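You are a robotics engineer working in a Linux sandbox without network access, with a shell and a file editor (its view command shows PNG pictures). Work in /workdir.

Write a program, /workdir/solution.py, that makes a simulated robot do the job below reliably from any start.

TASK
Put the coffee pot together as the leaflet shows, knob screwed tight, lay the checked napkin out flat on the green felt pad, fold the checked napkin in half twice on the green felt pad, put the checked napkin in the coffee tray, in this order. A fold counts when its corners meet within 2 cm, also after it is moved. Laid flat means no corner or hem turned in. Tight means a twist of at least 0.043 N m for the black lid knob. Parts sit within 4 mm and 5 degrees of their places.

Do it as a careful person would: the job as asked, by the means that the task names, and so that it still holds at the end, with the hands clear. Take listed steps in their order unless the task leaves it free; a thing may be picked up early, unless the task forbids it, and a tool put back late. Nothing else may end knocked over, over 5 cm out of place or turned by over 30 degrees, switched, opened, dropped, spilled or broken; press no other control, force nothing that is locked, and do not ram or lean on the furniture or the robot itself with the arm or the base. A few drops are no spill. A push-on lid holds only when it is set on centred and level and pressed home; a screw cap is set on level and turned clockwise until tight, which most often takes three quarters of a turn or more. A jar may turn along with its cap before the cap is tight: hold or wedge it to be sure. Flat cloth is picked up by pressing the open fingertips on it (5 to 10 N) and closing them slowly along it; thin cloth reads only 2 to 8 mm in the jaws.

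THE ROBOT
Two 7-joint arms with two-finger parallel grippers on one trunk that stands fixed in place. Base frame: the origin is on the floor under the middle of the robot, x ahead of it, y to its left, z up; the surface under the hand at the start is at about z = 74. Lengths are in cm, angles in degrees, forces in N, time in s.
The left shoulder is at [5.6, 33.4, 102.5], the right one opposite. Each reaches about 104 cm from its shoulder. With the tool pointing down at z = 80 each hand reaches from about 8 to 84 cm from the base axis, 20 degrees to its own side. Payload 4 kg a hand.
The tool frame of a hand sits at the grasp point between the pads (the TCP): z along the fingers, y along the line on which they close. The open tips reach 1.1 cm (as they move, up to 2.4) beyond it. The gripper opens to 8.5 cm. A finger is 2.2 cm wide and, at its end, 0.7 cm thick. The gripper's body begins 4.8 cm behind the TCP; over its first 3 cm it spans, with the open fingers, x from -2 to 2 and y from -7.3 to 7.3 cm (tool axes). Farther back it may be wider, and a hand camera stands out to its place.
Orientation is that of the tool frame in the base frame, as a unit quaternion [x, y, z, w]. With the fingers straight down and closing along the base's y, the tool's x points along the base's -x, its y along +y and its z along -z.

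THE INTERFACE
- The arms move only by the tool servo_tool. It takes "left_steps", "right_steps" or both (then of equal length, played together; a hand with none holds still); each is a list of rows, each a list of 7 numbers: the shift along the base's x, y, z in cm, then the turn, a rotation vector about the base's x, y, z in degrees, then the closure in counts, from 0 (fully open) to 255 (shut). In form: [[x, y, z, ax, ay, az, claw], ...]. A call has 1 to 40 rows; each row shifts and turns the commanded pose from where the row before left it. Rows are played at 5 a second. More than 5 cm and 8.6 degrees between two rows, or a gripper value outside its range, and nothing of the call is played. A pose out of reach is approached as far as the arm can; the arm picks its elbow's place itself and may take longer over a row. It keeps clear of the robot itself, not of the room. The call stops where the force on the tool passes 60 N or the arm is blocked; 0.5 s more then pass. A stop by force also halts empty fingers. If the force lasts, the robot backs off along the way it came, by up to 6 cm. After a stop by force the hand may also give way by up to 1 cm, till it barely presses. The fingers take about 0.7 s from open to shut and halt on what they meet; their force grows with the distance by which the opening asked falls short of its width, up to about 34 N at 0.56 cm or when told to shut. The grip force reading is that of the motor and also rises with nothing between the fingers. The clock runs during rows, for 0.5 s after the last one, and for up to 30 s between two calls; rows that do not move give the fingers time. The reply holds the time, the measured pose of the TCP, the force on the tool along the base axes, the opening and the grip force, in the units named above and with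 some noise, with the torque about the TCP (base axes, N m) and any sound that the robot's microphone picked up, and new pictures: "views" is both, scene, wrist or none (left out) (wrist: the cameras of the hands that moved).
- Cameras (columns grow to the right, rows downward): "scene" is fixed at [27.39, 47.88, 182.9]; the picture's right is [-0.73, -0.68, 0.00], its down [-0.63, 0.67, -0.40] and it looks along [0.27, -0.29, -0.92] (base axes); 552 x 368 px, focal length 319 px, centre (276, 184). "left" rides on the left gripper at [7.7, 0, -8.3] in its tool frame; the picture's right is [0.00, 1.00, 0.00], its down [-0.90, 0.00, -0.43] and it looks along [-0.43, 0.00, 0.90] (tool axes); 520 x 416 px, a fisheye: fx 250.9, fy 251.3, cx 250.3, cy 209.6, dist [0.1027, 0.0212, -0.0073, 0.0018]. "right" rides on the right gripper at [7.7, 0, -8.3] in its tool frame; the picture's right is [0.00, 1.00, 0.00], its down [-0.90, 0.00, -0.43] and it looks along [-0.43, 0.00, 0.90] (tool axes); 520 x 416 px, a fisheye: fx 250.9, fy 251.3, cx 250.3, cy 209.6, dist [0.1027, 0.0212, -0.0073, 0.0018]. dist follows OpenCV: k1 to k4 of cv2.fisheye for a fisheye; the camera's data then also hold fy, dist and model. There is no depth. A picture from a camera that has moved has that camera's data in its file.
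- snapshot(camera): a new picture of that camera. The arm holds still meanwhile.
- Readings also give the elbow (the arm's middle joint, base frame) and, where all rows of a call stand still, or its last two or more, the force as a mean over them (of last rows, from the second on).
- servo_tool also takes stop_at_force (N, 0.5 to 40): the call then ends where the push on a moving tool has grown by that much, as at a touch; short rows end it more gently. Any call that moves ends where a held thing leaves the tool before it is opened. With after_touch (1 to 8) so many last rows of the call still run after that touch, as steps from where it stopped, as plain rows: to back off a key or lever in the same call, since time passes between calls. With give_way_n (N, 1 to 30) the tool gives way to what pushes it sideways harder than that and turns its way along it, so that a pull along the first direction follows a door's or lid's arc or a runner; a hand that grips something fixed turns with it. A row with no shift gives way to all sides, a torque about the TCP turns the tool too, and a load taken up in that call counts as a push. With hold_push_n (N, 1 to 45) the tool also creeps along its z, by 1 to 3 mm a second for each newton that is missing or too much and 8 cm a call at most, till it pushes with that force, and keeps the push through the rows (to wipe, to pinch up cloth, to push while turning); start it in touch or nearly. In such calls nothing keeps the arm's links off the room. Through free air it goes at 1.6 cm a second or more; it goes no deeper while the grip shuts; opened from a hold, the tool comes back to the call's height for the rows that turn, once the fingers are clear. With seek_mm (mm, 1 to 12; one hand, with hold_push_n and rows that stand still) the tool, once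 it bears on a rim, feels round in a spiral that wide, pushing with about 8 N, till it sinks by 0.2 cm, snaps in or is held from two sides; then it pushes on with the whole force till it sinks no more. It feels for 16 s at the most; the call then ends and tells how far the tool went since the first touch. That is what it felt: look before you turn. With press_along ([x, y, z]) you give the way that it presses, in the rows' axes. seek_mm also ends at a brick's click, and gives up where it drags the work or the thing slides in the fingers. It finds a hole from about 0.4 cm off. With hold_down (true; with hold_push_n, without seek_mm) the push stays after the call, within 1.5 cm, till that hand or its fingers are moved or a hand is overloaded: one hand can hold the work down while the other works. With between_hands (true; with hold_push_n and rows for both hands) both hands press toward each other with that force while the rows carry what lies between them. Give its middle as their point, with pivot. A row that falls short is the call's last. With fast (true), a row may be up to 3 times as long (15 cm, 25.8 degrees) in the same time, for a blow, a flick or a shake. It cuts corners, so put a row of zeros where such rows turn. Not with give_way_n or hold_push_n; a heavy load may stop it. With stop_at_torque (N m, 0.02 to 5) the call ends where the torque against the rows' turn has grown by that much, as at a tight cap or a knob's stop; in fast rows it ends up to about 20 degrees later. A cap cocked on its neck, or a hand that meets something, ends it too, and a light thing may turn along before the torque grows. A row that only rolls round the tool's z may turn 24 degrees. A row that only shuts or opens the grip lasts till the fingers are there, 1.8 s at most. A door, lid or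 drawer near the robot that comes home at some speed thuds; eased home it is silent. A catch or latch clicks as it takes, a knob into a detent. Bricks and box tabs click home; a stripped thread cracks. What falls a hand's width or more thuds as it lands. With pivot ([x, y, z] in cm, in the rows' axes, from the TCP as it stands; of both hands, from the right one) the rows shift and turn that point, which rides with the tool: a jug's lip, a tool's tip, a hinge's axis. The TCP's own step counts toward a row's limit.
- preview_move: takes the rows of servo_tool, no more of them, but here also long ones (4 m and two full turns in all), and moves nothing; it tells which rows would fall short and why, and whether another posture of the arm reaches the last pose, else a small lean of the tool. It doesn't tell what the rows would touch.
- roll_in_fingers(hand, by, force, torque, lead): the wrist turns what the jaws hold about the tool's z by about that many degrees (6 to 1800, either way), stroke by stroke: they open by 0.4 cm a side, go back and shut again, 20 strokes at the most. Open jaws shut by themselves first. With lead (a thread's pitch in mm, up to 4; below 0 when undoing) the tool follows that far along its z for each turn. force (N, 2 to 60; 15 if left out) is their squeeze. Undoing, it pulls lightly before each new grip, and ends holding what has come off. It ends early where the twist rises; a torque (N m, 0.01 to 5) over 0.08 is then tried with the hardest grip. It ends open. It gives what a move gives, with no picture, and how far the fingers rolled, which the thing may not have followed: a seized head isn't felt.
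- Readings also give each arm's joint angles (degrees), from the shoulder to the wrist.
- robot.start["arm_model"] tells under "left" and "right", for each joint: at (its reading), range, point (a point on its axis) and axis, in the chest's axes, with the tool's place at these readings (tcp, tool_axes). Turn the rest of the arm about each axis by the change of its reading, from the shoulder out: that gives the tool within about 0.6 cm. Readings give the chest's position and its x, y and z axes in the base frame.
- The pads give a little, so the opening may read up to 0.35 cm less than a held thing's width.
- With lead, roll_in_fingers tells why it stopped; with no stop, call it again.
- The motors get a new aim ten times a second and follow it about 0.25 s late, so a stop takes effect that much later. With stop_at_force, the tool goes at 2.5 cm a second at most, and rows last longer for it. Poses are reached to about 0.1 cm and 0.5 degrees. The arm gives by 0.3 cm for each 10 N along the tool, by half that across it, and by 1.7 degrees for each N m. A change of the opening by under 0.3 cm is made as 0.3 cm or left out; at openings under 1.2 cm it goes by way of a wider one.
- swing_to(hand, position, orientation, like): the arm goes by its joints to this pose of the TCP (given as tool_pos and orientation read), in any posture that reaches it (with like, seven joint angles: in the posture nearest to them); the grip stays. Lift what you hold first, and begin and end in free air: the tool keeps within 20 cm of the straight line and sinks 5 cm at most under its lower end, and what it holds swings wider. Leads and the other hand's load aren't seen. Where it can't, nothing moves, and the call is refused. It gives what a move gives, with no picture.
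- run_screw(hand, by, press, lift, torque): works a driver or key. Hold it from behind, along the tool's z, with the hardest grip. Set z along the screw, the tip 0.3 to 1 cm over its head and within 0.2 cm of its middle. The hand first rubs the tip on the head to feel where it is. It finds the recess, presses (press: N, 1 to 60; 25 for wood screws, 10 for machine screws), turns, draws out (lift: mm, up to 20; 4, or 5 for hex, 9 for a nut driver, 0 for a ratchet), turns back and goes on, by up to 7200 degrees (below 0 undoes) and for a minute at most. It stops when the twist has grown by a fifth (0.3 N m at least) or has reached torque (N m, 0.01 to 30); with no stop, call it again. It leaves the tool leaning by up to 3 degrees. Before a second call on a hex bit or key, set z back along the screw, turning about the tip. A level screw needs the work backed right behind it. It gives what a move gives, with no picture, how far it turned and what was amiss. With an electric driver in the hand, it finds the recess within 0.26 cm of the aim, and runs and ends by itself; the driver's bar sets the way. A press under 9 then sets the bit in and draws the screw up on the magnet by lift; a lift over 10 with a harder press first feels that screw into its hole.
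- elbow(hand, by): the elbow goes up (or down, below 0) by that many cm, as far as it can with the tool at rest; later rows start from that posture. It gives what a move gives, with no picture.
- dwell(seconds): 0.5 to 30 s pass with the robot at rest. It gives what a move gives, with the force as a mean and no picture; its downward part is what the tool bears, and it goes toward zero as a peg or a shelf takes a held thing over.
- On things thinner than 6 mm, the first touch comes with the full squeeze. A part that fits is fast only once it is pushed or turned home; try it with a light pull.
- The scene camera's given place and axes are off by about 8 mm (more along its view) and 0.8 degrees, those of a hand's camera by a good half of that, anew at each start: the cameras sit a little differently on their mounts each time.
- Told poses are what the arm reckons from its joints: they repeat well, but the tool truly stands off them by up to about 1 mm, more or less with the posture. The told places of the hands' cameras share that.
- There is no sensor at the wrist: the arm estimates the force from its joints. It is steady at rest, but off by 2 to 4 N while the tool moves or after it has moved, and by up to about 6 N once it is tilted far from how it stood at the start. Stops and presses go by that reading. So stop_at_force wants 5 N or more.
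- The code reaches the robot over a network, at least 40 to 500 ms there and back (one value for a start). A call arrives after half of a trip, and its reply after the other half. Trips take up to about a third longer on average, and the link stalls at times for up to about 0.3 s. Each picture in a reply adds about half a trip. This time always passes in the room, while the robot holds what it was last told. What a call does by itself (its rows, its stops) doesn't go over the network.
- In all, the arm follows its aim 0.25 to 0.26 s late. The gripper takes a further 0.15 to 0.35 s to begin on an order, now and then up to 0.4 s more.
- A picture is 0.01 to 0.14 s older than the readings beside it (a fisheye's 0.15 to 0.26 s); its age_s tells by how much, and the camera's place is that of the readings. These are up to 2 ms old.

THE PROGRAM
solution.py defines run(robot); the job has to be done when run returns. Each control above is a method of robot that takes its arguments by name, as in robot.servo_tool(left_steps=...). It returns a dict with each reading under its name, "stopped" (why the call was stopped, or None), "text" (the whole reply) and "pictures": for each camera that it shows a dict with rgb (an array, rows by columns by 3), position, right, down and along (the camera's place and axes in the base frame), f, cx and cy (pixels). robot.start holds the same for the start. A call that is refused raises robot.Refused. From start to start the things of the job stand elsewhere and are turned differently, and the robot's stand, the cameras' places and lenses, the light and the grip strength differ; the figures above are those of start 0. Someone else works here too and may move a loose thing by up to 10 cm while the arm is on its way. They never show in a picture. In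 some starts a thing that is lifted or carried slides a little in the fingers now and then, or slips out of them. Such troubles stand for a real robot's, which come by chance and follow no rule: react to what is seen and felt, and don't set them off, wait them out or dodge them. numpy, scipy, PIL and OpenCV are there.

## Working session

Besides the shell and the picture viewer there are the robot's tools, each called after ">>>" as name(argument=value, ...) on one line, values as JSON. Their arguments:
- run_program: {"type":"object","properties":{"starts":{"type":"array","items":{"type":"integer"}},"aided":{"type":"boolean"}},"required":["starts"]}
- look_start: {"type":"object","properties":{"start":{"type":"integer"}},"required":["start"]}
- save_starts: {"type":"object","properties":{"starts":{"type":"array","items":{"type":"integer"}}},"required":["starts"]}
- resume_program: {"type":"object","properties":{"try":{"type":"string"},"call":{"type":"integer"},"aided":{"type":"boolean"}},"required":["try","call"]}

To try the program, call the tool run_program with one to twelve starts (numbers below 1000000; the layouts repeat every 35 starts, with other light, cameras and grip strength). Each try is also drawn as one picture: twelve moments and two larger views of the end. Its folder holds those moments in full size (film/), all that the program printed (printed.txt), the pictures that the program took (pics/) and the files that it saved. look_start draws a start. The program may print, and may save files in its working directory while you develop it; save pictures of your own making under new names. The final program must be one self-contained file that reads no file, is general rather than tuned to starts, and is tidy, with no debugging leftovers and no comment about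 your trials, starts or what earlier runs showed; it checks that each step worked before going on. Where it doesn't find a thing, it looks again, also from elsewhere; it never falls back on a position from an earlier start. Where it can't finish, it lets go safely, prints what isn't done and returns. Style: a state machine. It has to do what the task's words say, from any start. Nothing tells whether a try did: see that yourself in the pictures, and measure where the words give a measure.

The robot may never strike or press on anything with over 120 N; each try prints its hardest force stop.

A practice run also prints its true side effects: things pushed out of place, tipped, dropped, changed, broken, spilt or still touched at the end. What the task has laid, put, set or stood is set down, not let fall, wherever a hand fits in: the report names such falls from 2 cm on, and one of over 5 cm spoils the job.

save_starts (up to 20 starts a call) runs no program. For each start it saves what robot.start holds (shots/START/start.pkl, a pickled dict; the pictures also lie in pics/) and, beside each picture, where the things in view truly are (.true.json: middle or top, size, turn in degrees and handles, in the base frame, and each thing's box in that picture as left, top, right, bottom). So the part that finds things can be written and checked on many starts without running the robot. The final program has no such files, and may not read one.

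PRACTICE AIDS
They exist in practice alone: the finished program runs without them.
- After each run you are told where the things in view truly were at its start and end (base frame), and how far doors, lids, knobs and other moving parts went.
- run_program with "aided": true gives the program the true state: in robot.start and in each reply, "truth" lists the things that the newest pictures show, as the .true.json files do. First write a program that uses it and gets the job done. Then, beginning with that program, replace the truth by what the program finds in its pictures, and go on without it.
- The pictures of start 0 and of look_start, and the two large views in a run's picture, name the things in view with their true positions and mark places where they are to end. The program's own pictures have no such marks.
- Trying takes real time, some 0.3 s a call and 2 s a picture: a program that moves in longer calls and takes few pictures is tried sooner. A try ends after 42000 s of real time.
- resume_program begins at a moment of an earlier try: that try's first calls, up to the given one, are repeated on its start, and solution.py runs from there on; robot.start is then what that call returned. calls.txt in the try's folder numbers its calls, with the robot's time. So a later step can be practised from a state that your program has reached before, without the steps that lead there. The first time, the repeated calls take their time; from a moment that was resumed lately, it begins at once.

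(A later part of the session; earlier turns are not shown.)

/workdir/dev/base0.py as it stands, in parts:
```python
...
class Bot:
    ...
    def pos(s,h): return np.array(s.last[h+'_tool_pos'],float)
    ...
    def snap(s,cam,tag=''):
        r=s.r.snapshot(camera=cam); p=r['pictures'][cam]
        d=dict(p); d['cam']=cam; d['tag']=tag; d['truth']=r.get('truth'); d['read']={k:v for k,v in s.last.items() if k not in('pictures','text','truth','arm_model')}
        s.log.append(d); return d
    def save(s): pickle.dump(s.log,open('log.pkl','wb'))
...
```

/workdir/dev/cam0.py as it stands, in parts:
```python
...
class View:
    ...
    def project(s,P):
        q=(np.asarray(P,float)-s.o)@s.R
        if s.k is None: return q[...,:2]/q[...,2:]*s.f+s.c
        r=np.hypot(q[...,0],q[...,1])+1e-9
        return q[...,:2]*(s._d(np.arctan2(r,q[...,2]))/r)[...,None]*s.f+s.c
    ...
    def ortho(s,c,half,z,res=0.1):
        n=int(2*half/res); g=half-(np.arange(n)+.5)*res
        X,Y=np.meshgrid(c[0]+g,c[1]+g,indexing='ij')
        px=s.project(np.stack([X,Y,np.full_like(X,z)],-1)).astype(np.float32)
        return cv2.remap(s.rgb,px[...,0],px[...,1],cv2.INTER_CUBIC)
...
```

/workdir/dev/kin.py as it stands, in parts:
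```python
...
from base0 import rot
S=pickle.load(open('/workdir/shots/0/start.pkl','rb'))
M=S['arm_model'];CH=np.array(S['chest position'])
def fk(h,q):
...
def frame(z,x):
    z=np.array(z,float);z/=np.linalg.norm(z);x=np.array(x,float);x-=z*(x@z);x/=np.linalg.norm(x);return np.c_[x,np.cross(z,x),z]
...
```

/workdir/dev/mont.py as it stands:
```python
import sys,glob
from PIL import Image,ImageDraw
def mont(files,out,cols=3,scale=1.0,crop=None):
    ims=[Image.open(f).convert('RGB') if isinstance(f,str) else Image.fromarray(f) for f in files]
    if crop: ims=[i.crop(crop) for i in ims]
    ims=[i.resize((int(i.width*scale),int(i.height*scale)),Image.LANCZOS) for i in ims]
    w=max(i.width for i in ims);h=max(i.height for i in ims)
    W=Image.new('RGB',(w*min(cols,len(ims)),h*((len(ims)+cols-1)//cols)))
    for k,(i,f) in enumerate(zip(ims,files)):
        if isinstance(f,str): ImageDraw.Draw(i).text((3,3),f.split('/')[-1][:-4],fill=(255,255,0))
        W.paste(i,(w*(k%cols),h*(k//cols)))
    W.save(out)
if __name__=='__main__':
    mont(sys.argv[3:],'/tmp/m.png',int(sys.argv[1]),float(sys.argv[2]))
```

View /tmp/m.png

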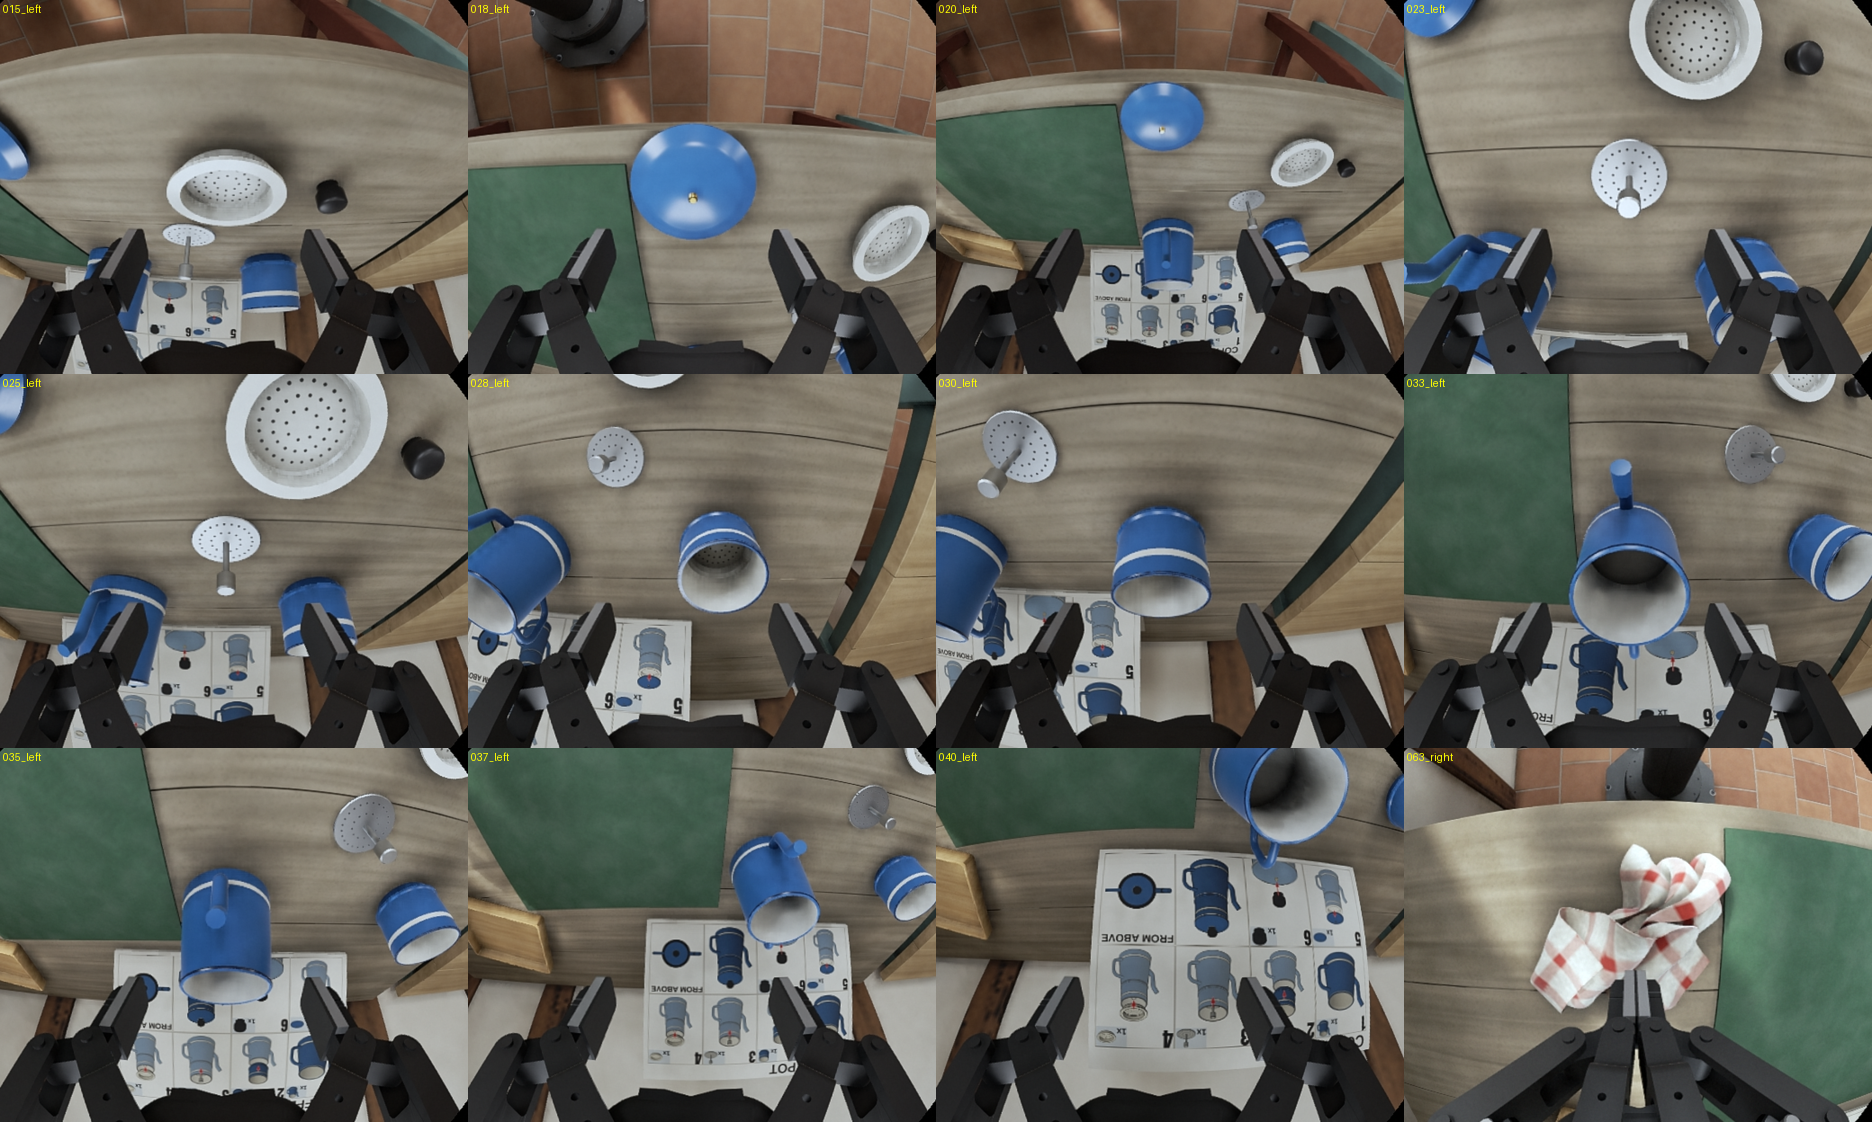

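View /workdir/start0/pics/000_scene.png

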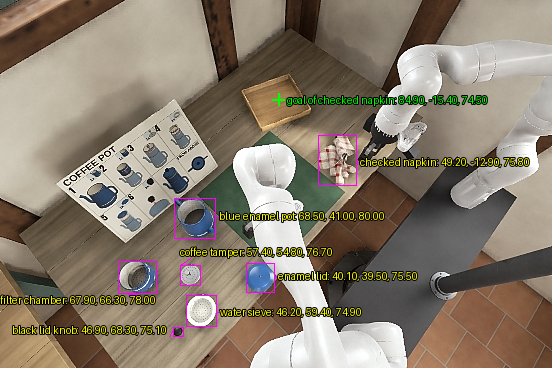

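```bash
cd /workdir/dev; cat > /tmp/a.py <<'E'
import pickle,json,glob,numpy as np
for i in range(20):
    d=pickle.load(open(f'/workdir/shots/{i}/start.pkl','rb'))
    T={}
    for f in glob.glob(f'/workdir/shots/{i}/pics/*.true.json'):
        for a in json.load(open(f))['things']: T[a['name']]=a
    g=lambda n:(np.round(T[n].get('centre',T[n].get('top'))[:2]).astype(int).tolist() if n in T else None)
    print(i,np.round(d['left_tool_pos']).astype(int),np.round(d['right_tool_pos']).astype(int),'pad',g('green felt pad'),'pot',g('blue enamel pot'),T.get('blue enamel pot',{}).get('yaw'),*[g(n) for n in('filter chamber','coffee tamper','water sieve','enamel lid','black lid knob','checked napkin','coffee tray')])
L=pickle.load(open('/workdir/runs/002_start0/log.pkl','rb'))
for i,d in enumerate(L): print(i,d['cam'],d['tag'],np.round(d['position'],1),np.round(d['along'],2))
E
python3 /tmp/a.py; python3 -c "
from PIL import Image
im=Image.open('/workdir/runs/002_start0/pics/040_left.png').rotate(180).crop((40,60,370,320)).resize((1320,1040),Image.LANCZOS); im.save('/tmp/m.png')"
```

```text
0 [ 45  30 103] [ 37  -5 104] pad [58, 15] pot [68, 41] 4.0 [68, 66] [57, 55] [46, 59] [40, 40] [47, 68] [49, -13] [85, -15]
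1 [ 43  34 111] [ 45 -11 106] pad [58, 15] pot [66, 42] -3.0 [73, 59] [59, 54] [45, 64] [45, 42] [56, 73] [50, -21] [83, -16]
2 [ 28  60 109] [ 52 -17 102] pad [63, 10] pot [74, 36] 4.0 [73, 60] [58, 40] [55, 61] [46, 35] [70, 48] [56, -25] [82, -24]
3 [ 32  56 108] [ 47 -27 103] pad [58, 0] pot [66, 26] 5.0 [74, 50] [51, 38] [56, 51] [47, 24] [43, 39] [48, -29] [78, -37]
4 [ 43  16 109] [ 43 -16 109] pad [58, 0] pot [63, 26] 3.0 [74, 40] [64, 54] [44, 41] [44, 29] [60, 39] [49, -38] [80, -31]
5 [ 47  27 107] [ 45 -12 107] pad [63, 5] pot [68, 30] 24.0 [75, 46] [62, 45] [52, 60] [47, 35] [52, 48] [57, -21] [90, -29]
6 [ 51  29 107] [ 44 -14 112] pad [58, 5] pot [66, 31] -23.0 [64, 56] [60, 46] [45, 42] [45, 28] [46, 55] [48, -26] [82, -28]
7 [ 45  30 110] [ 44 -12 112] pad [58, 15] pot [68, 40] -3.0 [68, 53] [50, 55] [50, 68] [46, 39] [63, 63] [49, -18] [75, -18]
8 [ 32  56 109] [ 42 -19 107] pad [58, -5] pot [71, 23] 0.0 [68, 35] [75, 47] [51, 43] [52, 22] [52, 31] [52, -41] [88, -29]
9 [ 38  68 102] [ 43 -15 106] pad [58, 5] pot [65, 30] 15.0 [67, 52] [56, 44] [54, 57] [43, 31] [48, 42] [49, -24] [77, -27]
10 [ 45  31 112] [ 45  -8 104] pad [63, 10] pot [69, 39] -15.0 [72, 59] [58, 63] [51, 48] [48, 33] [46, 62] [57, -26] [82, -24]
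11 [ 33  55 109] [ 39 -24 112] pad [58, -5] pot [71, 22] 2.0 [74, 40] [48, 49] [48, 35] [42, 20] [59, 41] [49, -40] [89, -34]
12 [ 29  59 111] [ 44 -15 109] pad [58, 5] pot [67, 30] 17.0 [76, 51] [59, 46] [45, 54] [43, 32] [63, 57] [50, -30] [86, -26]
13 [ 46  42 112] [ 37  -3 106] pad [58, 15] pot [64, 44] -17.0 [74, 64] [55, 68] [45, 55] [44, 42] [55, 58] [52, -19] [74, -21]
14 [ 44  12 113] [ 40 -22 112] pad [58, -5] pot [65, 20] 8.0 [67, 36] [64, 49] [52, 49] [44, 27] [54, 32] [48, -38] [79, -40]
15 [ 42  18 111] [ 45 -11 111] pad [58, 5] pot [66, 32] 174.0 [70, 46] [42, 45] [56, 52] [44, 28] [74, 57] [48, -29] [89, -20]
16 [ 42  19 113] [ 44 -12 108] pad [58, 5] pot [61, 32] 100.0 [68, 56] [54, 58] [46, 43] [43, 29] [40, 58] [51, -24] [85, -28]
17 [ 30  59 108] [ 45 -11 106] pad [58, 5] pot [66, 30] -178.0 [50, 48] [72, 46] [70, 60] [44, 31] [62, 40] [50, -22] [75, -32]
18 [ 50  38 105] [ 45  -9 107] pad [58, 15] pot [72, 41] 17.0 [76, 61] [39, 58] [52, 56] [46, 38] [62, 62] [51, -16] [83, -20]
19 [ 50  38 107] [ 52 -15 103] pad [58, 10] pot [71, 37] 5.0 [74, 51] [41, 57] [48, 42] [69, 66] [58, 49] [49, -20] [83, -22]
0 right napkin [ 49.1 -12.9 100.8] [ 0. -0. -1.]
1 right napkin [ 45.8 -12.9  95.6] [ 0.17 -0.   -0.99]
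2 left black lid knob [40.7 68.4 88.8] [ 0.42  0.   -0.91]
3 left black lid knob [32.1 68.2 85.6] [ 0.82 -0.   -0.57]
4 left water sieve [40.  59.4 88.6] [ 0.42  0.   -0.91]
5 left water sieve [31.5 59.4 85.4] [ 0.82 -0.   -0.57]
6 left enamel lid [33.4 39.7 90.2] [ 0.42 -0.   -0.91]
7 left enamel lid [25.  39.5 95.9] [ 0.8  0.  -0.6]
8 left coffee tamper [50.3 54.9 92.2] [ 0.42 -0.   -0.91]
9 left coffee tamper [41.1 54.8 88.3] [ 0.82 -0.   -0.57]
10 left filter chamber [55.2 63.5 99.5] [ 0.53 -0.   -0.85]
11 left filter chamber [49.9 66.3 90.8] [ 0.82  0.   -0.57]
12 left blue enamel pot [ 59.3  41.  100. ] [ 0.42  0.   -0.91]
13 left blue enamel pot [48.  41.2 94.5] [ 0.82 -0.   -0.57]
14 left leaflet [ 49.6  30.  104.4] [ 0.77  0.   -0.63]
15 left leaflet [ 64.6  30.  104.4] [ 0.77  0.01 -0.64]
16 right shut [ 45.8 -12.8  95.5] [ 0.17 -0.   -0.99]
```

View /tmp/m.png

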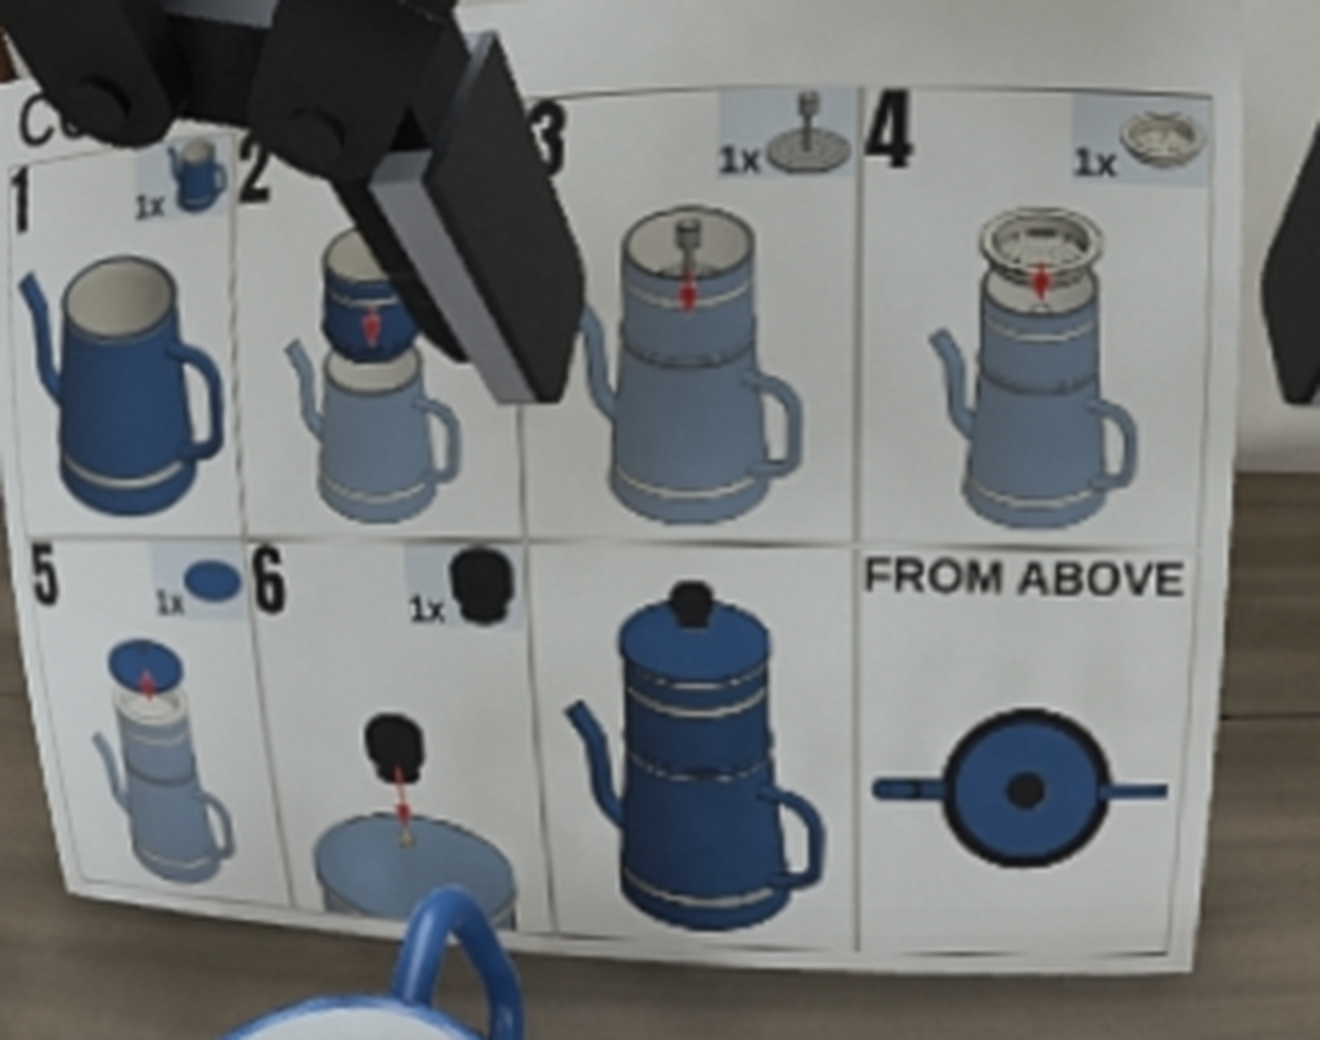

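```bash
cd /workdir/dev; cat > /tmp/a.py <<'E'
import pickle,sys;sys.path.insert(0,'/workdir/dev')
from cam0 import *
from mont import mont
L=pickle.load(open('/workdir/runs/002_start0/log.pkl','rb'))
ims=[]
for i in (3,5,6,7,9,11,12,13):
    d=L[i];v=View(d);t={a['name']:a for a in d['truth']}[d['tag']];c=np.array(t['centre'])
    half=2.5 if i==3 else 6.5 if i<12 else 9
    n=460;g=(np.arange(n)+.5)/n*2*half-half
    Z,Y=np.meshgrid(c[2]-g,c[1]-g,indexing='ij')
    px=v.project(np.stack([np.full_like(Y,c[0]),Y,Z],-1)).astype(np.float32)
    im=cv2.remap(v.rgb,px[...,0],px[...,1],cv2.INTER_CUBIC)
    for z in range(70,92):
        for y in range(-8,9): cv2.circle(im,(int((half-y)/half/2*n),int((c[2]-z+half)/half/2*n)),1,(255,0,0) if z==74 or y==0 else (255,255,0),-1)
    ims.append(im)
mont(ims,'/tmp/m.png',4)
E
python3 /tmp/a.py
```

```text
(no output)
```

View /tmp/m.png

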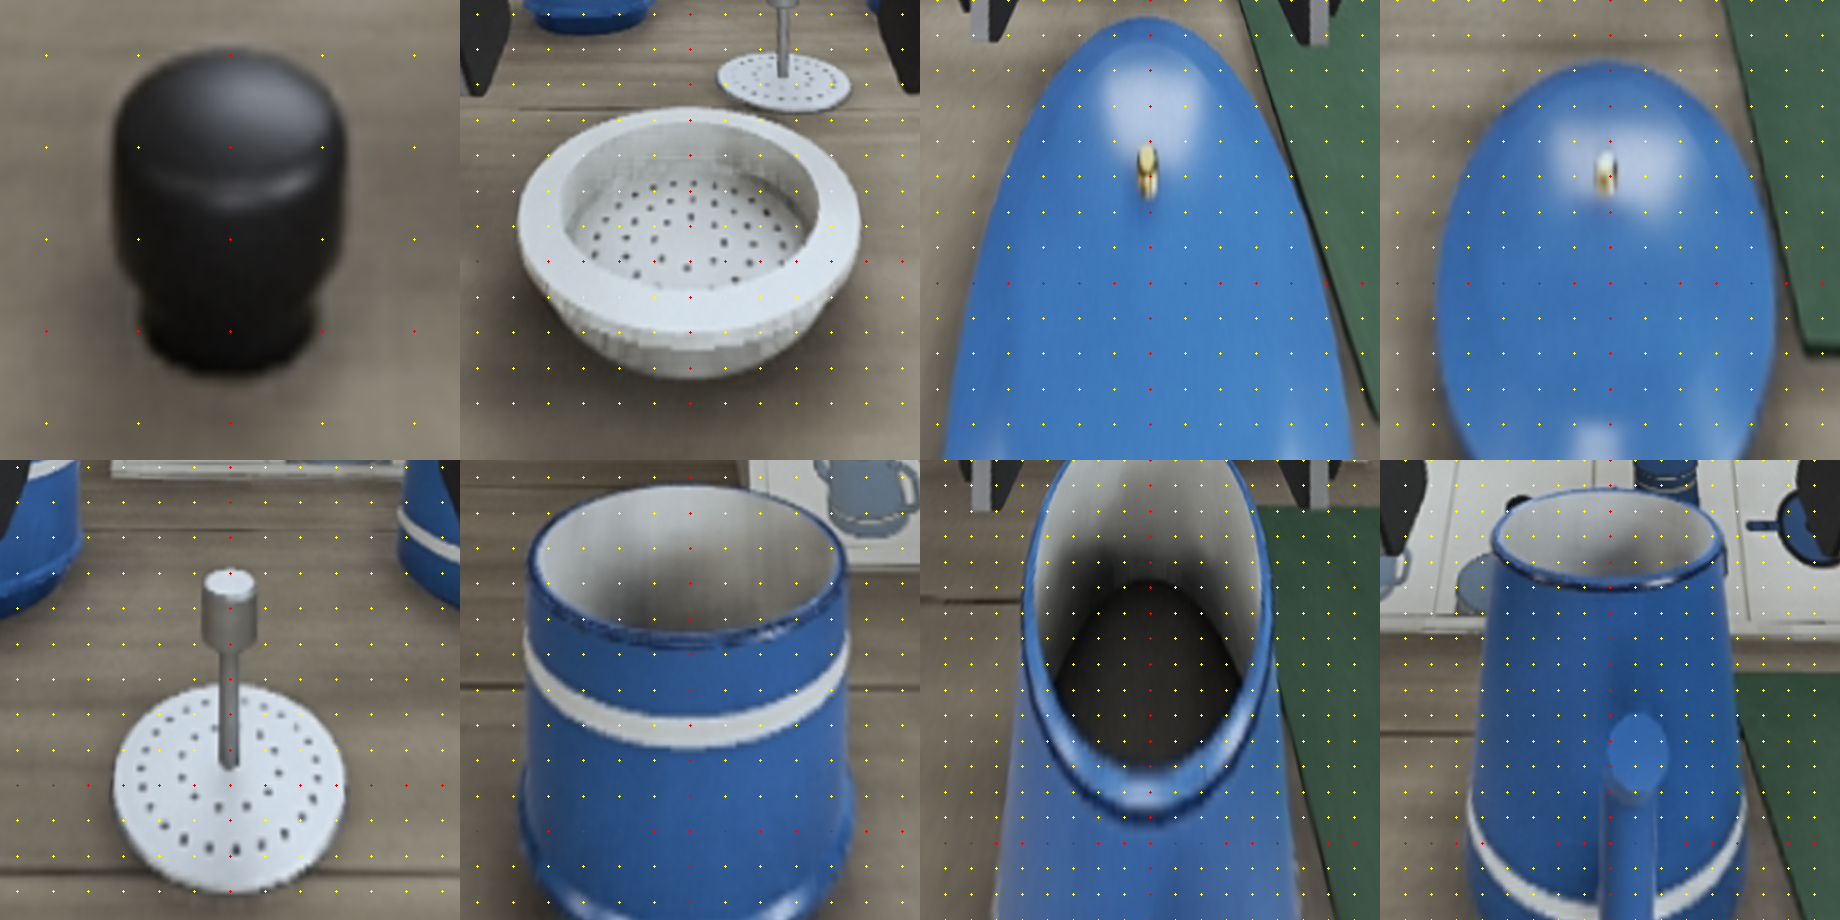

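```bash
mkdir -p /workdir/src; cd /workdir/src
cat > a_geom.py <<'E'
"""Puts the coffee pot together, then spreads, folds and stows the checked napkin.

Lengths are in cm, angles in degrees, forces in N, all in the robot's base frame.
The file runs from the ground up: geometry, cameras, arms, perception, and last the
state machine that does the job.
"""
import itertools
from collections import Counter, namedtuple

import cv2
import numpy as np
from scipy import ndimage
from scipy.optimize import least_squares
from scipy.spatial.transform import Rotation

TABLE = 74.0
PAD_TOP = TABLE + 0.4
UP = np.array([0.0, 0.0, 1.0])


# ---------------------------------------------------------------- geometry

def norm(v):
    return np.linalg.norm(v, axis=-1)


def unit(v):
    v = np.asarray(v, float)
    return v / (norm(v)[..., None] + 1e-12)


def heading(angle):
    """Unit vector(s) in the plane."""
    return np.stack([np.cos(np.radians(angle)), np.sin(np.radians(angle))], -1)


def bearing(v):
    v = np.asarray(v, float)
    return np.degrees(np.arctan2(v[..., 1], v[..., 0]))


def wrap(angle, period=360.0):
    return (angle + period / 2) % period - period / 2


def at(xy, z):
    """The point(s) over xy at height z."""
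    xy = np.asarray(xy, float)[..., :2]
    return np.concatenate([xy, np.broadcast_to(z, xy.shape[:-1])[..., None]], -1)


def turn(rotvec):
    return Rotation.from_rotvec(rotvec, degrees=True).as_matrix()


def rotvec_of(matrix):
    return Rotation.from_matrix(matrix).as_rotvec(degrees=True)


def attitude(yaw, lean=(0.0, 0.0)):
    """Tool axes with the camera toward yaw and the fingers swung from straight down by lean."""
    return turn([lean[1], -lean[0], 0.0]) @ turn(UP * yaw) @ np.diag([1.0, -1.0, -1.0])


def yaw_and_lean(axes):
    """Inverse of attitude."""
    lean = unit(axes[:2, 2]) * np.degrees(np.arccos(np.clip(-axes[2, 2], -1, 1)))
    return float(bearing(turn([-lean[1], lean[0], 0.0]) @ axes[:, 0])), lean
E
cat > c_arm.py <<'E'


# ---------------------------------------------------------------- arms

OPEN, SHUT = 8.53, 0.0
CAMERA_AT = np.array([7.7, 0.0, -8.3])

Goal = namedtuple("Goal", "pos axes gap", defaults=(None, None, None))


def tip_length(gap):
    """How far the fingertips reach beyond the TCP: they swing on links of 5.7 cm."""
    return 2.4 - 5.715 + np.sqrt(5.715 ** 2 - (gap / 2 - 0.62) ** 2)


def counts(gap):
    return float(np.clip(255 * (1 - gap / OPEN), 0, 255))


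class Arm:
    """One arm's latest readings, and what it can reach."""

    def __init__(self, name, start):
        self.name = name
        self.side = 1 if name == "left" else -1
        model = start["arm_model"][name]
        joints = np.array(model["point"], float)
        self.shoulder = np.array(start["chest position"]) + at(joints[0], joints[1][2])
        self.upper, self.fore = norm(joints[3] - joints[1]), norm(joints[5] - joints[3])
        self.hand = norm(np.array(model["tcp"]) - joints[5])
        self.mount = np.zeros(6)
        self.read(start)
        self.asked_gap = self.gap if start[name + "_grip_force"] < 5 else SHUT

    def read(self, reply):
        self.pos = np.array(reply[self.name + "_tool_pos"], float)
        self.axes = Rotation.from_quat(reply[self.name + "_orientation"]).as_matrix()
        self.force = np.array(reply[self.name + "_contact_force"], float)
        self.torque = np.array(reply[self.name + "_torque"], float)
        self.gap = reply[self.name + "_finger_gap"]
        self.joints = np.array(reply[self.name + "_joint angles"], float)

    def outward(self, point):
        return unit(np.asarray(point)[:2] - self.shoulder[:2])

    def unwound(self, yaw, pos):
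        """The same yaw, within the half turn that the wrist has on either side."""
        middle = bearing(self.outward(pos))
        return middle + wrap(yaw - middle)

    def slack(self, pos, axes):
        """Margin to the nearest limit of the arm with its elbow up; 3 degrees count as 1 cm."""
        span = pos - self.hand * axes[:, 2] - self.shoulder
        far = norm(span)
        stretch = self.upper + self.fore - 0.5 - far
        if stretch < 0:
            return stretch
        along = (far ** 2 + self.upper ** 2 - self.fore ** 2) / (2 * far)
        across = unit(np.cross(UP, span))
        elbow = along * unit(span) + np.sqrt(max(self.upper ** 2 - along ** 2, 0)) * np.cross(unit(span), across)
        forearm = unit(span - elbow)
        bend = np.degrees(np.arccos(np.clip(forearm @ axes[:, 2], -1, 1)))
        roll = abs(bearing(forearm @ axes))
        return min(stretch, far - 26, norm(span[:2]) - 18, (113 - bend) / 3, (bend - 12) / 3, (165 - roll) / 3)


def rows_between(arm, start, goal, count):
    """Servo rows from one full goal to the next, turning the way that the wrist allows."""
    ends = []
    for end in (start, goal):
        yaw, lean = yaw_and_lean(end.axes)
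        ends.append(np.r_[end.pos, arm.unwound(yaw, end.pos), lean, end.gap])
    steps = np.linspace(*ends, count + 1)
    axes = [attitude(step[3], step[4:6]) for step in steps]
    return [[*map(float, steps[k + 1, :3] - steps[k, :3]), *map(float, rotvec_of(axes[k + 1] @ axes[k].T)),
             counts(steps[k + 1, 6])] for k in range(count)]


class Rig:
    """The robot's controls, in terms of goals in the base frame."""

    def __init__(self, robot):
        self.robot = robot
        self.left, self.right = self.arms = Arm("left", robot.start), Arm("right", robot.start)

    def other(self, arm):
        return self.right if arm is self.left else self.left

    def call(self, control, **arguments):
        reply = getattr(self.robot, control)(**arguments)
        for arm in self.arms:
            arm.read(reply)
        return reply

    def play(self, rows, **options):
        """Plays {arm: rows}; returns why the robot stopped early, or None."""
        for first in range(0, len(next(iter(rows.values()))), 40):
            batch = {arm: own[first:first + 40] for arm, own in rows.items()}
            reply = self.call("servo_tool", **{arm.name + "_steps": own for arm, own in batch.items()}, **options)
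            for arm, own in batch.items():
                arm.asked_gap = OPEN * (1 - own[-1][6] / 255)
            if reply["stopped"]:
                return reply["stopped"]
        return None

    def move(self, paths, step=4.5, rest=0, **options):
        """Leads each arm of {arm: goals} through its goals, in step; what a goal leaves out stays."""
        now = {arm: Goal(arm.pos, arm.axes, arm.asked_gap) for arm in paths}
        rows = {arm: [] for arm in paths}
        for goals in zip(*paths.values()):
            then = {arm: Goal(*(old if new is None else new for old, new in zip(now[arm], goal)))
                    for arm, goal in zip(paths, goals)}
            trial = np.concatenate([rows_between(arm, now[arm], then[arm], 4) for arm in paths])
            count = int(4 * max(norm(trial[:, :3]).max() / step, norm(trial[:, 3:6]).max() / 8.0)) + 1
            for arm in paths:
                rows[arm] += rows_between(arm, now[arm], then[arm], count)
            now = then
        for arm in paths:
            rows[arm] += [[0.0] * 6 + [counts(now[arm].gap)]] * rest
        return self.play(rows, **options)

    def grip(self, arm, gap):
        return self.play({arm: [[0.0] * 6 + [counts(gap)]]})

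    def swing(self, arm, goal):
        """Goes by the joints to the goal, with the elbow up and the wrist in the middle of its range."""
        self.call("swing_to", hand=arm.name, position=[float(c) for c in goal.pos],
                  orientation=[float(c) for c in Rotation.from_matrix(goal.axes).as_quat()],
                  like=[0, 10, 0, 90, 0, 60, 0])

    def picture(self, arm):
        return View(self.robot.snapshot(camera=arm.name)["pictures"][arm.name], arm)


def viewpoint(target, distance, yaw=0.0, lean=None):
    """A goal that shows the target in the middle of the part of the picture that the fingers leave free."""
    axes = attitude(yaw, 14 * heading(yaw) if lean is None else lean)
    sight = np.array([-np.sin(np.radians(14)), 0.0, np.cos(np.radians(14))])
    return Goal(target - axes @ (CAMERA_AT + distance * sight), axes, OPEN)
E
cat > b_view.py <<'E'


# ---------------------------------------------------------------- cameras

class View:
    """A picture from a hand's fisheye camera, with the correction of that camera's mount."""

    def __init__(self, picture, arm):
        self.rgb = np.ascontiguousarray(picture["rgb"], np.uint8)
        self.focal = np.array([picture["f"], picture["fy"]])
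        self.middle = np.array([picture["cx"], picture["cy"]]) - 0.5
        self.lens = np.r_[np.array(picture["dist"])[::-1], 1.0]
        u, _, v = np.linalg.svd(np.c_[picture["right"], picture["down"], picture["along"]])
        self.told = np.array(picture["position"], float), u @ v
        self.tool = Goal(arm.pos, arm.axes, arm.gap)
        self.remount(arm.mount)

    def remount(self, mount):
        """mount: shift (cm) and turn (degrees) of the camera from its told place, in its own axes."""
        origin, axes = self.told
        self.origin, self.axes = origin + axes @ mount[:3], axes @ turn(mount[3:])

    def project(self, points):
        local = (np.asarray(points, float) - self.origin) @ self.axes
        off_axis = norm(local[..., :2]) + 1e-9
        angle = np.minimum(np.arctan2(off_axis, local[..., 2]), 1.5)
        radius = angle * np.polyval(self.lens, angle ** 2)
        return local[..., :2] * (radius / off_axis)[..., None] * self.focal + self.middle

    def rays(self, pixels):
        flat = (np.asarray(pixels, float) - self.middle) / self.focal
        angles = np.linspace(0, 1.5, 1500)
        angle = np.interp(norm(flat), angles * np.polyval(self.lens, angles ** 2), angles)
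        return np.concatenate([unit(flat) * np.sin(angle)[..., None], np.cos(angle)[..., None]], -1) @ self.axes.T

    def on_plane(self, pixels, z):
        rays = self.rays(pixels)
        return self.origin + rays * ((z - self.origin[2]) / rays[..., 2])[..., None]
E
cat > z_dev.py <<'E'


# ---- development only
import pickle as _pk, time as _tm, traceback as _tb
_LOG=[]; _F=open('log.txt','w'); _T0=_tm.time(); TRUTH={}; _CLK=[0]
def note(*a):
    s=' '.join(np.array2string(x,precision=2,suppress_small=True,max_line_width=300).replace('\n','') if isinstance(x,np.ndarray) else f'{x:.2f}' if isinstance(x,float) else str(x) for x in a)
    _F.write(f'[{_CLK[0]:.0f}|{_tm.time()-_T0:.0f}] '+s+'\n'); _F.flush()
class _Spy:
    def __init__(s,r):
        s._r=r; s.Refused=r.Refused; s.start=dict(r.start); s.n=0
        if 'left_tool_pos' not in s.start: s.start.update(r.dwell(seconds=.5)); s.n=1
        if 'arm_model' not in s.start: s.start['arm_model']=_MODEL
        s._truth(s.start)
    def _truth(s,r):
        t=r.get('truth')
        if isinstance(t,dict): t=t.get('things')
        for a in t or []: TRUTH[a['name']]=a
    def __getattr__(s,k):
        f=getattr(s._r,k)
        def g(**kw):
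            r=f(**kw); s.n+=1; s._truth(r)
            if k!='snapshot' and 'clock' in r:
                _CLK[0]=r['clock']
                hs=[h for h in('left','right') if h+'_steps' in kw or kw.get('hand')==h] or ['left','right']
                note(f'   #{s.n}',k,{a:b for a,b in kw.items() if 'steps' not in a and a not in('orientation','like','position','hand')} or '',*[f"|{h[0]} {r[h+'_tool_pos']} F{r[h+'_contact_force']} T{r[h+'_torque'][2]} g{r[h+'_finger_gap']} q{np.round(r[h+'_joint angles']).astype(int).tolist()}" for h in hs],('STOP '+r['stopped']) if r['stopped'] else '',
                  ' / '.join(l for l in r['text'].split('\n') if not l.startswith(('left','right','clock','chest','truth')))[:400])
            return r
        return g
_pic=Rig.picture
def _picture(s,arm):
    v=_pic(s,arm); import sys
    f=sys._getframe(1); tag=[]
    while f and len(tag)<4: tag.append(f.f_code.co_name); f=f.f_back
    d=dict(v.__dict__); d['tool']=tuple(v.tool); d['rgb']=cv2.imencode('.png',v.rgb)[1]
    _LOG.append(dict(view=d,arm=arm.name,mount=arm.mount.copy(),tag=getattr(s,'tag',None) or '<'.join(tag),truth=dict(TRUTH),call=s.robot.n)); note(f'   #{s.robot.n} pic',len(_LOG)-1,arm.name,_LOG[-1]['tag'])
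    return v
Rig.picture=_picture
_run=run
def run(robot):
    try: _run(_Spy(robot))
    except Exception: note(_tb.format_exc()); print(_tb.format_exc()[-600:])
    finally: _pk.dump(_LOG,open('log.pkl','wb')); note('end'); _F.flush()
E
python3 - <<'E'
import pickle
S=pickle.load(open('/workdir/shots/0/start.pkl','rb'))
M={h:{k:S['arm_model'][h][k] for k in('point','tcp')} for h in('left','right')}
print(M['left'],S['chest position'])
open('/workdir/src/z_dev.py','a').write('_MODEL='+repr(M)+'\n')
E
cat > /workdir/dev/e10.py <<'E'
def run(robot):
    g=Rig(robot); L,R=g.arms
    def pic(a,tag): g.tag=tag; return g.picture(a)
    def T(n): return np.array(TRUTH[n]['centre'])
    def rep(n): note('TRUE',n,{k:v for k,v in TRUTH[n].items() if k not in('name','box')},'pot',TRUTH['blue enamel pot']['centre'],TRUTH['blue enamel pot']['yaw'])
    for a in g.arms: g.swing(a,Goal(np.array([48,36*a.side,108.]),attitude(0,(14,0))))
    for a in (R,L):
        g.move({a:[viewpoint(np.array([58,5,74.]),42)]},rest=2); pic(a,'cal')
        pad=np.array(TRUTH['green felt pad']['top'])
        for yaw,d,lean in((80*a.side,34,(8,8*a.side)),(-70*a.side,34,(8,0))):
            g.move({a:[viewpoint(pad,d,yaw,lean)]},rest=2); pic(a,'cal')
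        if a is R:
            g.move({a:[viewpoint(pad+[20,-30,0],40,0,(30,0))]},rest=2); pic(a,'tray')
            g.move({a:[viewpoint(pad+[-7,-33,0],38)]},rest=2); pic(a,'heap')
    for dx,dy,yaw,lean in((-8,38,0,(14,0)),(10,38,0,(25,0)),(0,52,0,(14,10))):
        g.move({L:[viewpoint(pad+[dx,dy,0],38,yaw,lean)]},rest=2); pic(L,'survey')
    def potxy():
        t=TRUTH['blue enamel pot']; return T('blue enamel pot')[:2]+POTOFF*heading(t['yaw'])
    def lookpot(z,tag):
        c=potxy(); g.move({L:[Goal(at(L.pos,max(L.pos[2],z+6))),viewpoint(at(c,z),18,0,(20,0))]},rest=2); pic(L,tag)
    lookpot(86,'pot0')
    top=86
    for k,(n,off,h,depth,pre,rise) in enumerate((('filter chamber',4.2,8,2.2,3.0,7),('coffee tamper',0,5.5,1.6,3.2,0),('water sieve',4.0,1.9,1.3,3.2,.4),('enamel lid',0,3.1,.7,2.5,2.4),('black lid knob',0,2.3,1.5,4.5,0))):
        c=T(n)[:2]; tilt=0 if k in(3,4) or norm(c-L.shoulder[:2])<70 else 15
        yaw=float(bearing(L.outward(c))); A=attitude(yaw,tilt*heading(yaw))
        hov=at(c,74+h)-A[:,2]*8
        g.move({L:[Goal(at(L.pos,top+7),None,OPEN),Goal(at(hov,top+6),attitude(yaw,15*heading(yaw))),Goal(hov,A)]},rest=2); pic(L,'hover '+n)
        c=T(n)[:2]; rep(n)
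        o=heading(yaw+90)*off
        p=at(c+o,74+h-depth+1.1*np.sin(np.radians(tilt)))-A[:,2]*2.4
        g.move({L:[Goal(p+UP*4,A,pre),Goal(p+UP*2.5)]},rest=1); g.move({L:[Goal(p)]},stop_at_force=8)
        g.grip(L,SHUT); pic(L,'gripped '+n); z0=L.pos[2]; rel=L.axes.T@(at(c,74)-L.pos)
        g.move({L:[Goal(L.pos+UP*5)]},step=2,rest=2); pic(L,'lifted '+n); rep(n)
        c=potxy(); yaw=float(bearing(L.outward(c)))+(100 if k==4 else 0); A=attitude(yaw,tilt*heading(yaw))
        q=at(c,top+1.2)-A@rel
        g.move({L:[Goal(at(L.pos[:2]-3*L.outward(L.pos),q[2])),Goal(q,A)]},step=3.5,rest=2); pic(L,'over '+n); rep(n); note('want',q,'slack',L.slack(q,A))
        q=L.pos+at(potxy()-T(n)[:2],0)
        g.move({L:[Goal(q)]})
        g.move({L:[Goal(q-UP*(10 if k==1 else 4))]},step=.25,stop_at_force=5); note('foot at',L.pos[2]-z0+74); pic(L,'seated '+n); rep(n)
        if k==4:
            r=g.call('roll_in_fingers',hand='left',by=1500,force=25,torque=.07,lead=1); note(r['text']); pic(L,'screwed'); rep(n)
        g.grip(L,pre); top+=rise
        lookpot(top,'pot%d'%(k+1)); rep(n)
E
cat > /tmp/a.py <<'E'
import pickle,sys;sys.path.insert(0,'/workdir/dev')
from cam0 import *
from mont import mont
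L=pickle.load(open('/workdir/runs/002_start0/log.pkl','rb'))
ims=[]
for i,z in ((12,85.9),(10,81.9),(4,75.9),(6,75.)):
    d=L[i];v=View(d);t={a['name']:a for a in d['truth']}[d['tag']];c=np.array(t['centre'])
    im=v.ortho(c,6,z,.03)
    for r in (3.5,4,4.6): cv2.circle(im,(200,200),int(r/.03),(255,0,0),1)
    ims.append(im)
mont(ims,'/tmp/m.png',4)
E
python3 /tmp/a.py
```

```text
{'point': [[6.0, 33.0, -12.84], [5.62, 33.38, 0.0], [13.08, 41.57, 17.9], [20.69, 48.84, 36.13], [36.96, 36.12, 33.21], [45.36, 29.88, 31.55], [45.38, 29.89, 14.81]], 'tcp': [45.4, 29.91, 0.6]} [0.01, 0.01, 102.49]
```

View /tmp/m.png

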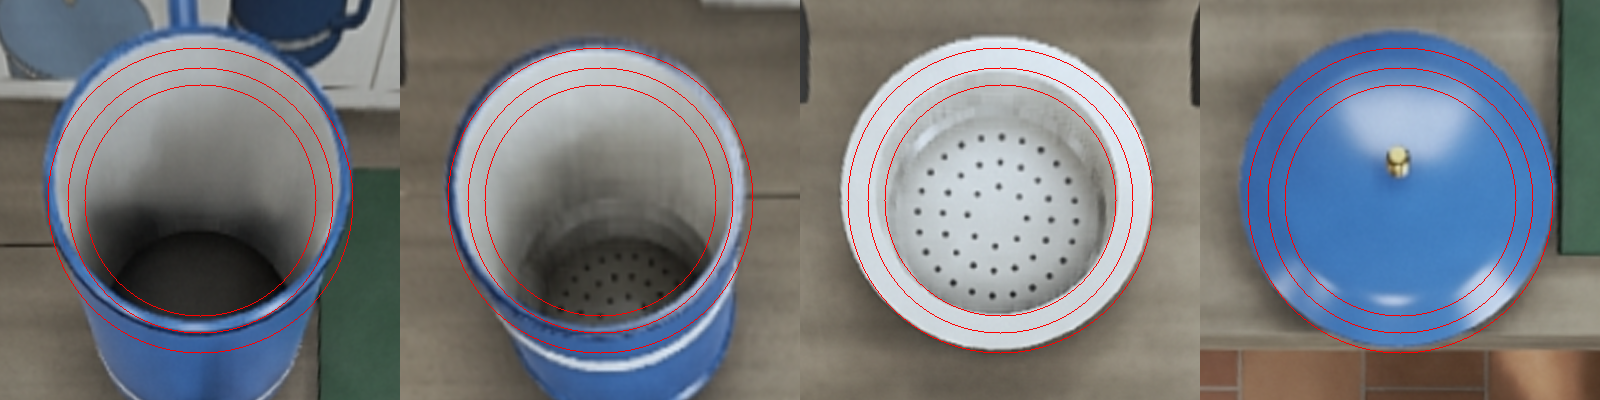

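```bash
cd /workdir; cat > dev/mk.sh <<'E'
#!/bin/bash
# usage: mk.sh [experiment files]  -> dev build of solution.py
cd /workdir; cat $(ls src/[a-y]_*.py) "$@" src/z_dev.py > solution.py; cat $(ls src/[a-y]_*.py) > dev/lib.py; python3 -m py_compile solution.py && wc -l solution.py
E
chmod +x dev/mk.sh; echo "POTOFF=.4" >> dev/e10.py; dev/mk.sh dev/e10.py
```

```text
333 solution.py
```

>>> run_program(starts=[0,2], aided=true)

```text
start 0: the program ran to its end; ended at 207 s after 109 calls; force stops 0; side effects: dp knob on the floor; picture: runs/015_start0/film.png
truly, at the start (base frame, cm): blue enamel pot middle [68.5, 41.0, 80.0], turned 4.0 degrees; filter chamber middle [67.9, 66.3, 78.0], turned -10.0 degrees; coffee tamper middle [57.4, 54.8, 76.7], turned -101.0 degrees; water sieve middle [46.2, 59.4, 74.9], turned 87.0 degrees; enamel lid middle [40.1, 39.5, 75.5], turned -43.0 degrees; black lid knob middle [46.9, 68.3, 75.1], turned 116.0 degrees; checked napkin middle [49.2, -12.9, 75.8], its own corners [[43.3, -4.1, 74.1], [40.6, -12.7, 74.6], [50.3, -15.0, 79.6], [51.6, -5.1, 74.1]], 20% lying open; green felt pad top [58.0, 15.3, 74.4], turned -90.0 degrees; coffee tray top [84.9, -15.4, 74.5], turned -112.0 degrees
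truly, at the end (base frame, cm): blue enamel pot middle [68.5, 41.0, 80.0], turned 4.0 degrees; filter chamber middle [73.8, 68.1, 78.0], turned -13.0 degrees; enamel lid middle [68.8, 40.8, 86.9], turned -45.0 degrees; black lid knob middle [-0.6, 136.6, 1.3], turned 99.0 degrees; checked napkin middle [49.2, -12.9, 75.8], its own corners [[43.3, -4.1, 74.1], [40.6, -12.7, 74.6], [50.3, -15.0, 79.6], [51.6, -5.1, 74.1]], 20% lying open; green felt pad top [58.0, 15.3, 74.4], turned -90.0 degrees; coffee tray top [84.9, -15.4, 74.5], turned -112.0 degrees; leaflet middle [90.6, 41.9, 87.3], turned -91.0 degrees

start 2: the program ran to its end; ended at 215 s after 109 calls; force stops 1, the hardest at 91 N; side effects: none; picture: runs/015_start2/film.png
truly, at the start (base frame, cm): blue enamel pot middle [73.8, 36.0, 80.0], turned 4.0 degrees; filter chamber middle [73.4, 59.9, 78.0], turned 114.0 degrees; coffee tamper middle [58.1, 40.0, 76.7], turned -81.0 degrees; water sieve middle [55.2, 61.4, 74.9], turned -57.0 degrees; enamel lid middle [46.5, 34.7, 75.5], turned 156.0 degrees; black lid knob middle [70.5, 48.4, 75.1], turned -158.0 degrees; checked napkin middle [56.4, -25.2, 75.9], its own corners [[50.4, -14.8, 74.1], [46.7, -23.6, 74.9], [62.7, -26.1, 75.9], [57.3, -21.1, 74.4]], 20% lying open; green felt pad top [63.0, 10.3, 74.4], turned -90.0 degrees; coffee tray top [82.4, -24.2, 74.5], turned -65.0 degrees; coffee tray middle [82.4, -24.2, 75.5], turned -65.0 degrees
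truly, at the end (base frame, cm): blue enamel pot middle [73.9, 36.0, 80.0], turned 6.0 degrees; filter chamber middle [74.2, 36.2, 88.6], turned 99.0 degrees; water sieve middle [74.2, 36.3, 91.9], turned -78.0 degrees; enamel lid middle [74.2, 36.4, 93.5], turned 171.0 degrees; black lid knob middle [70.5, 48.4, 75.1], turned -158.0 degrees; checked napkin middle [56.4, -25.2, 75.9], its own corners [[50.4, -14.8, 74.1], [46.7, -23.6, 74.9], [62.7, -26.1, 75.9], [57.3, -21.1, 74.4]], 20% lying open; green felt pad top [63.0, 10.3, 74.4], turned -90.0 degrees; coffee tray top [82.4, -24.2, 74.5], turned -65.0 degrees; leaflet middle [98.7, 30.8, 87.3], turned -90.0 degrees; coffee tray middle [82.4, -24.2, 75.5], turned -65.0 degrees
```

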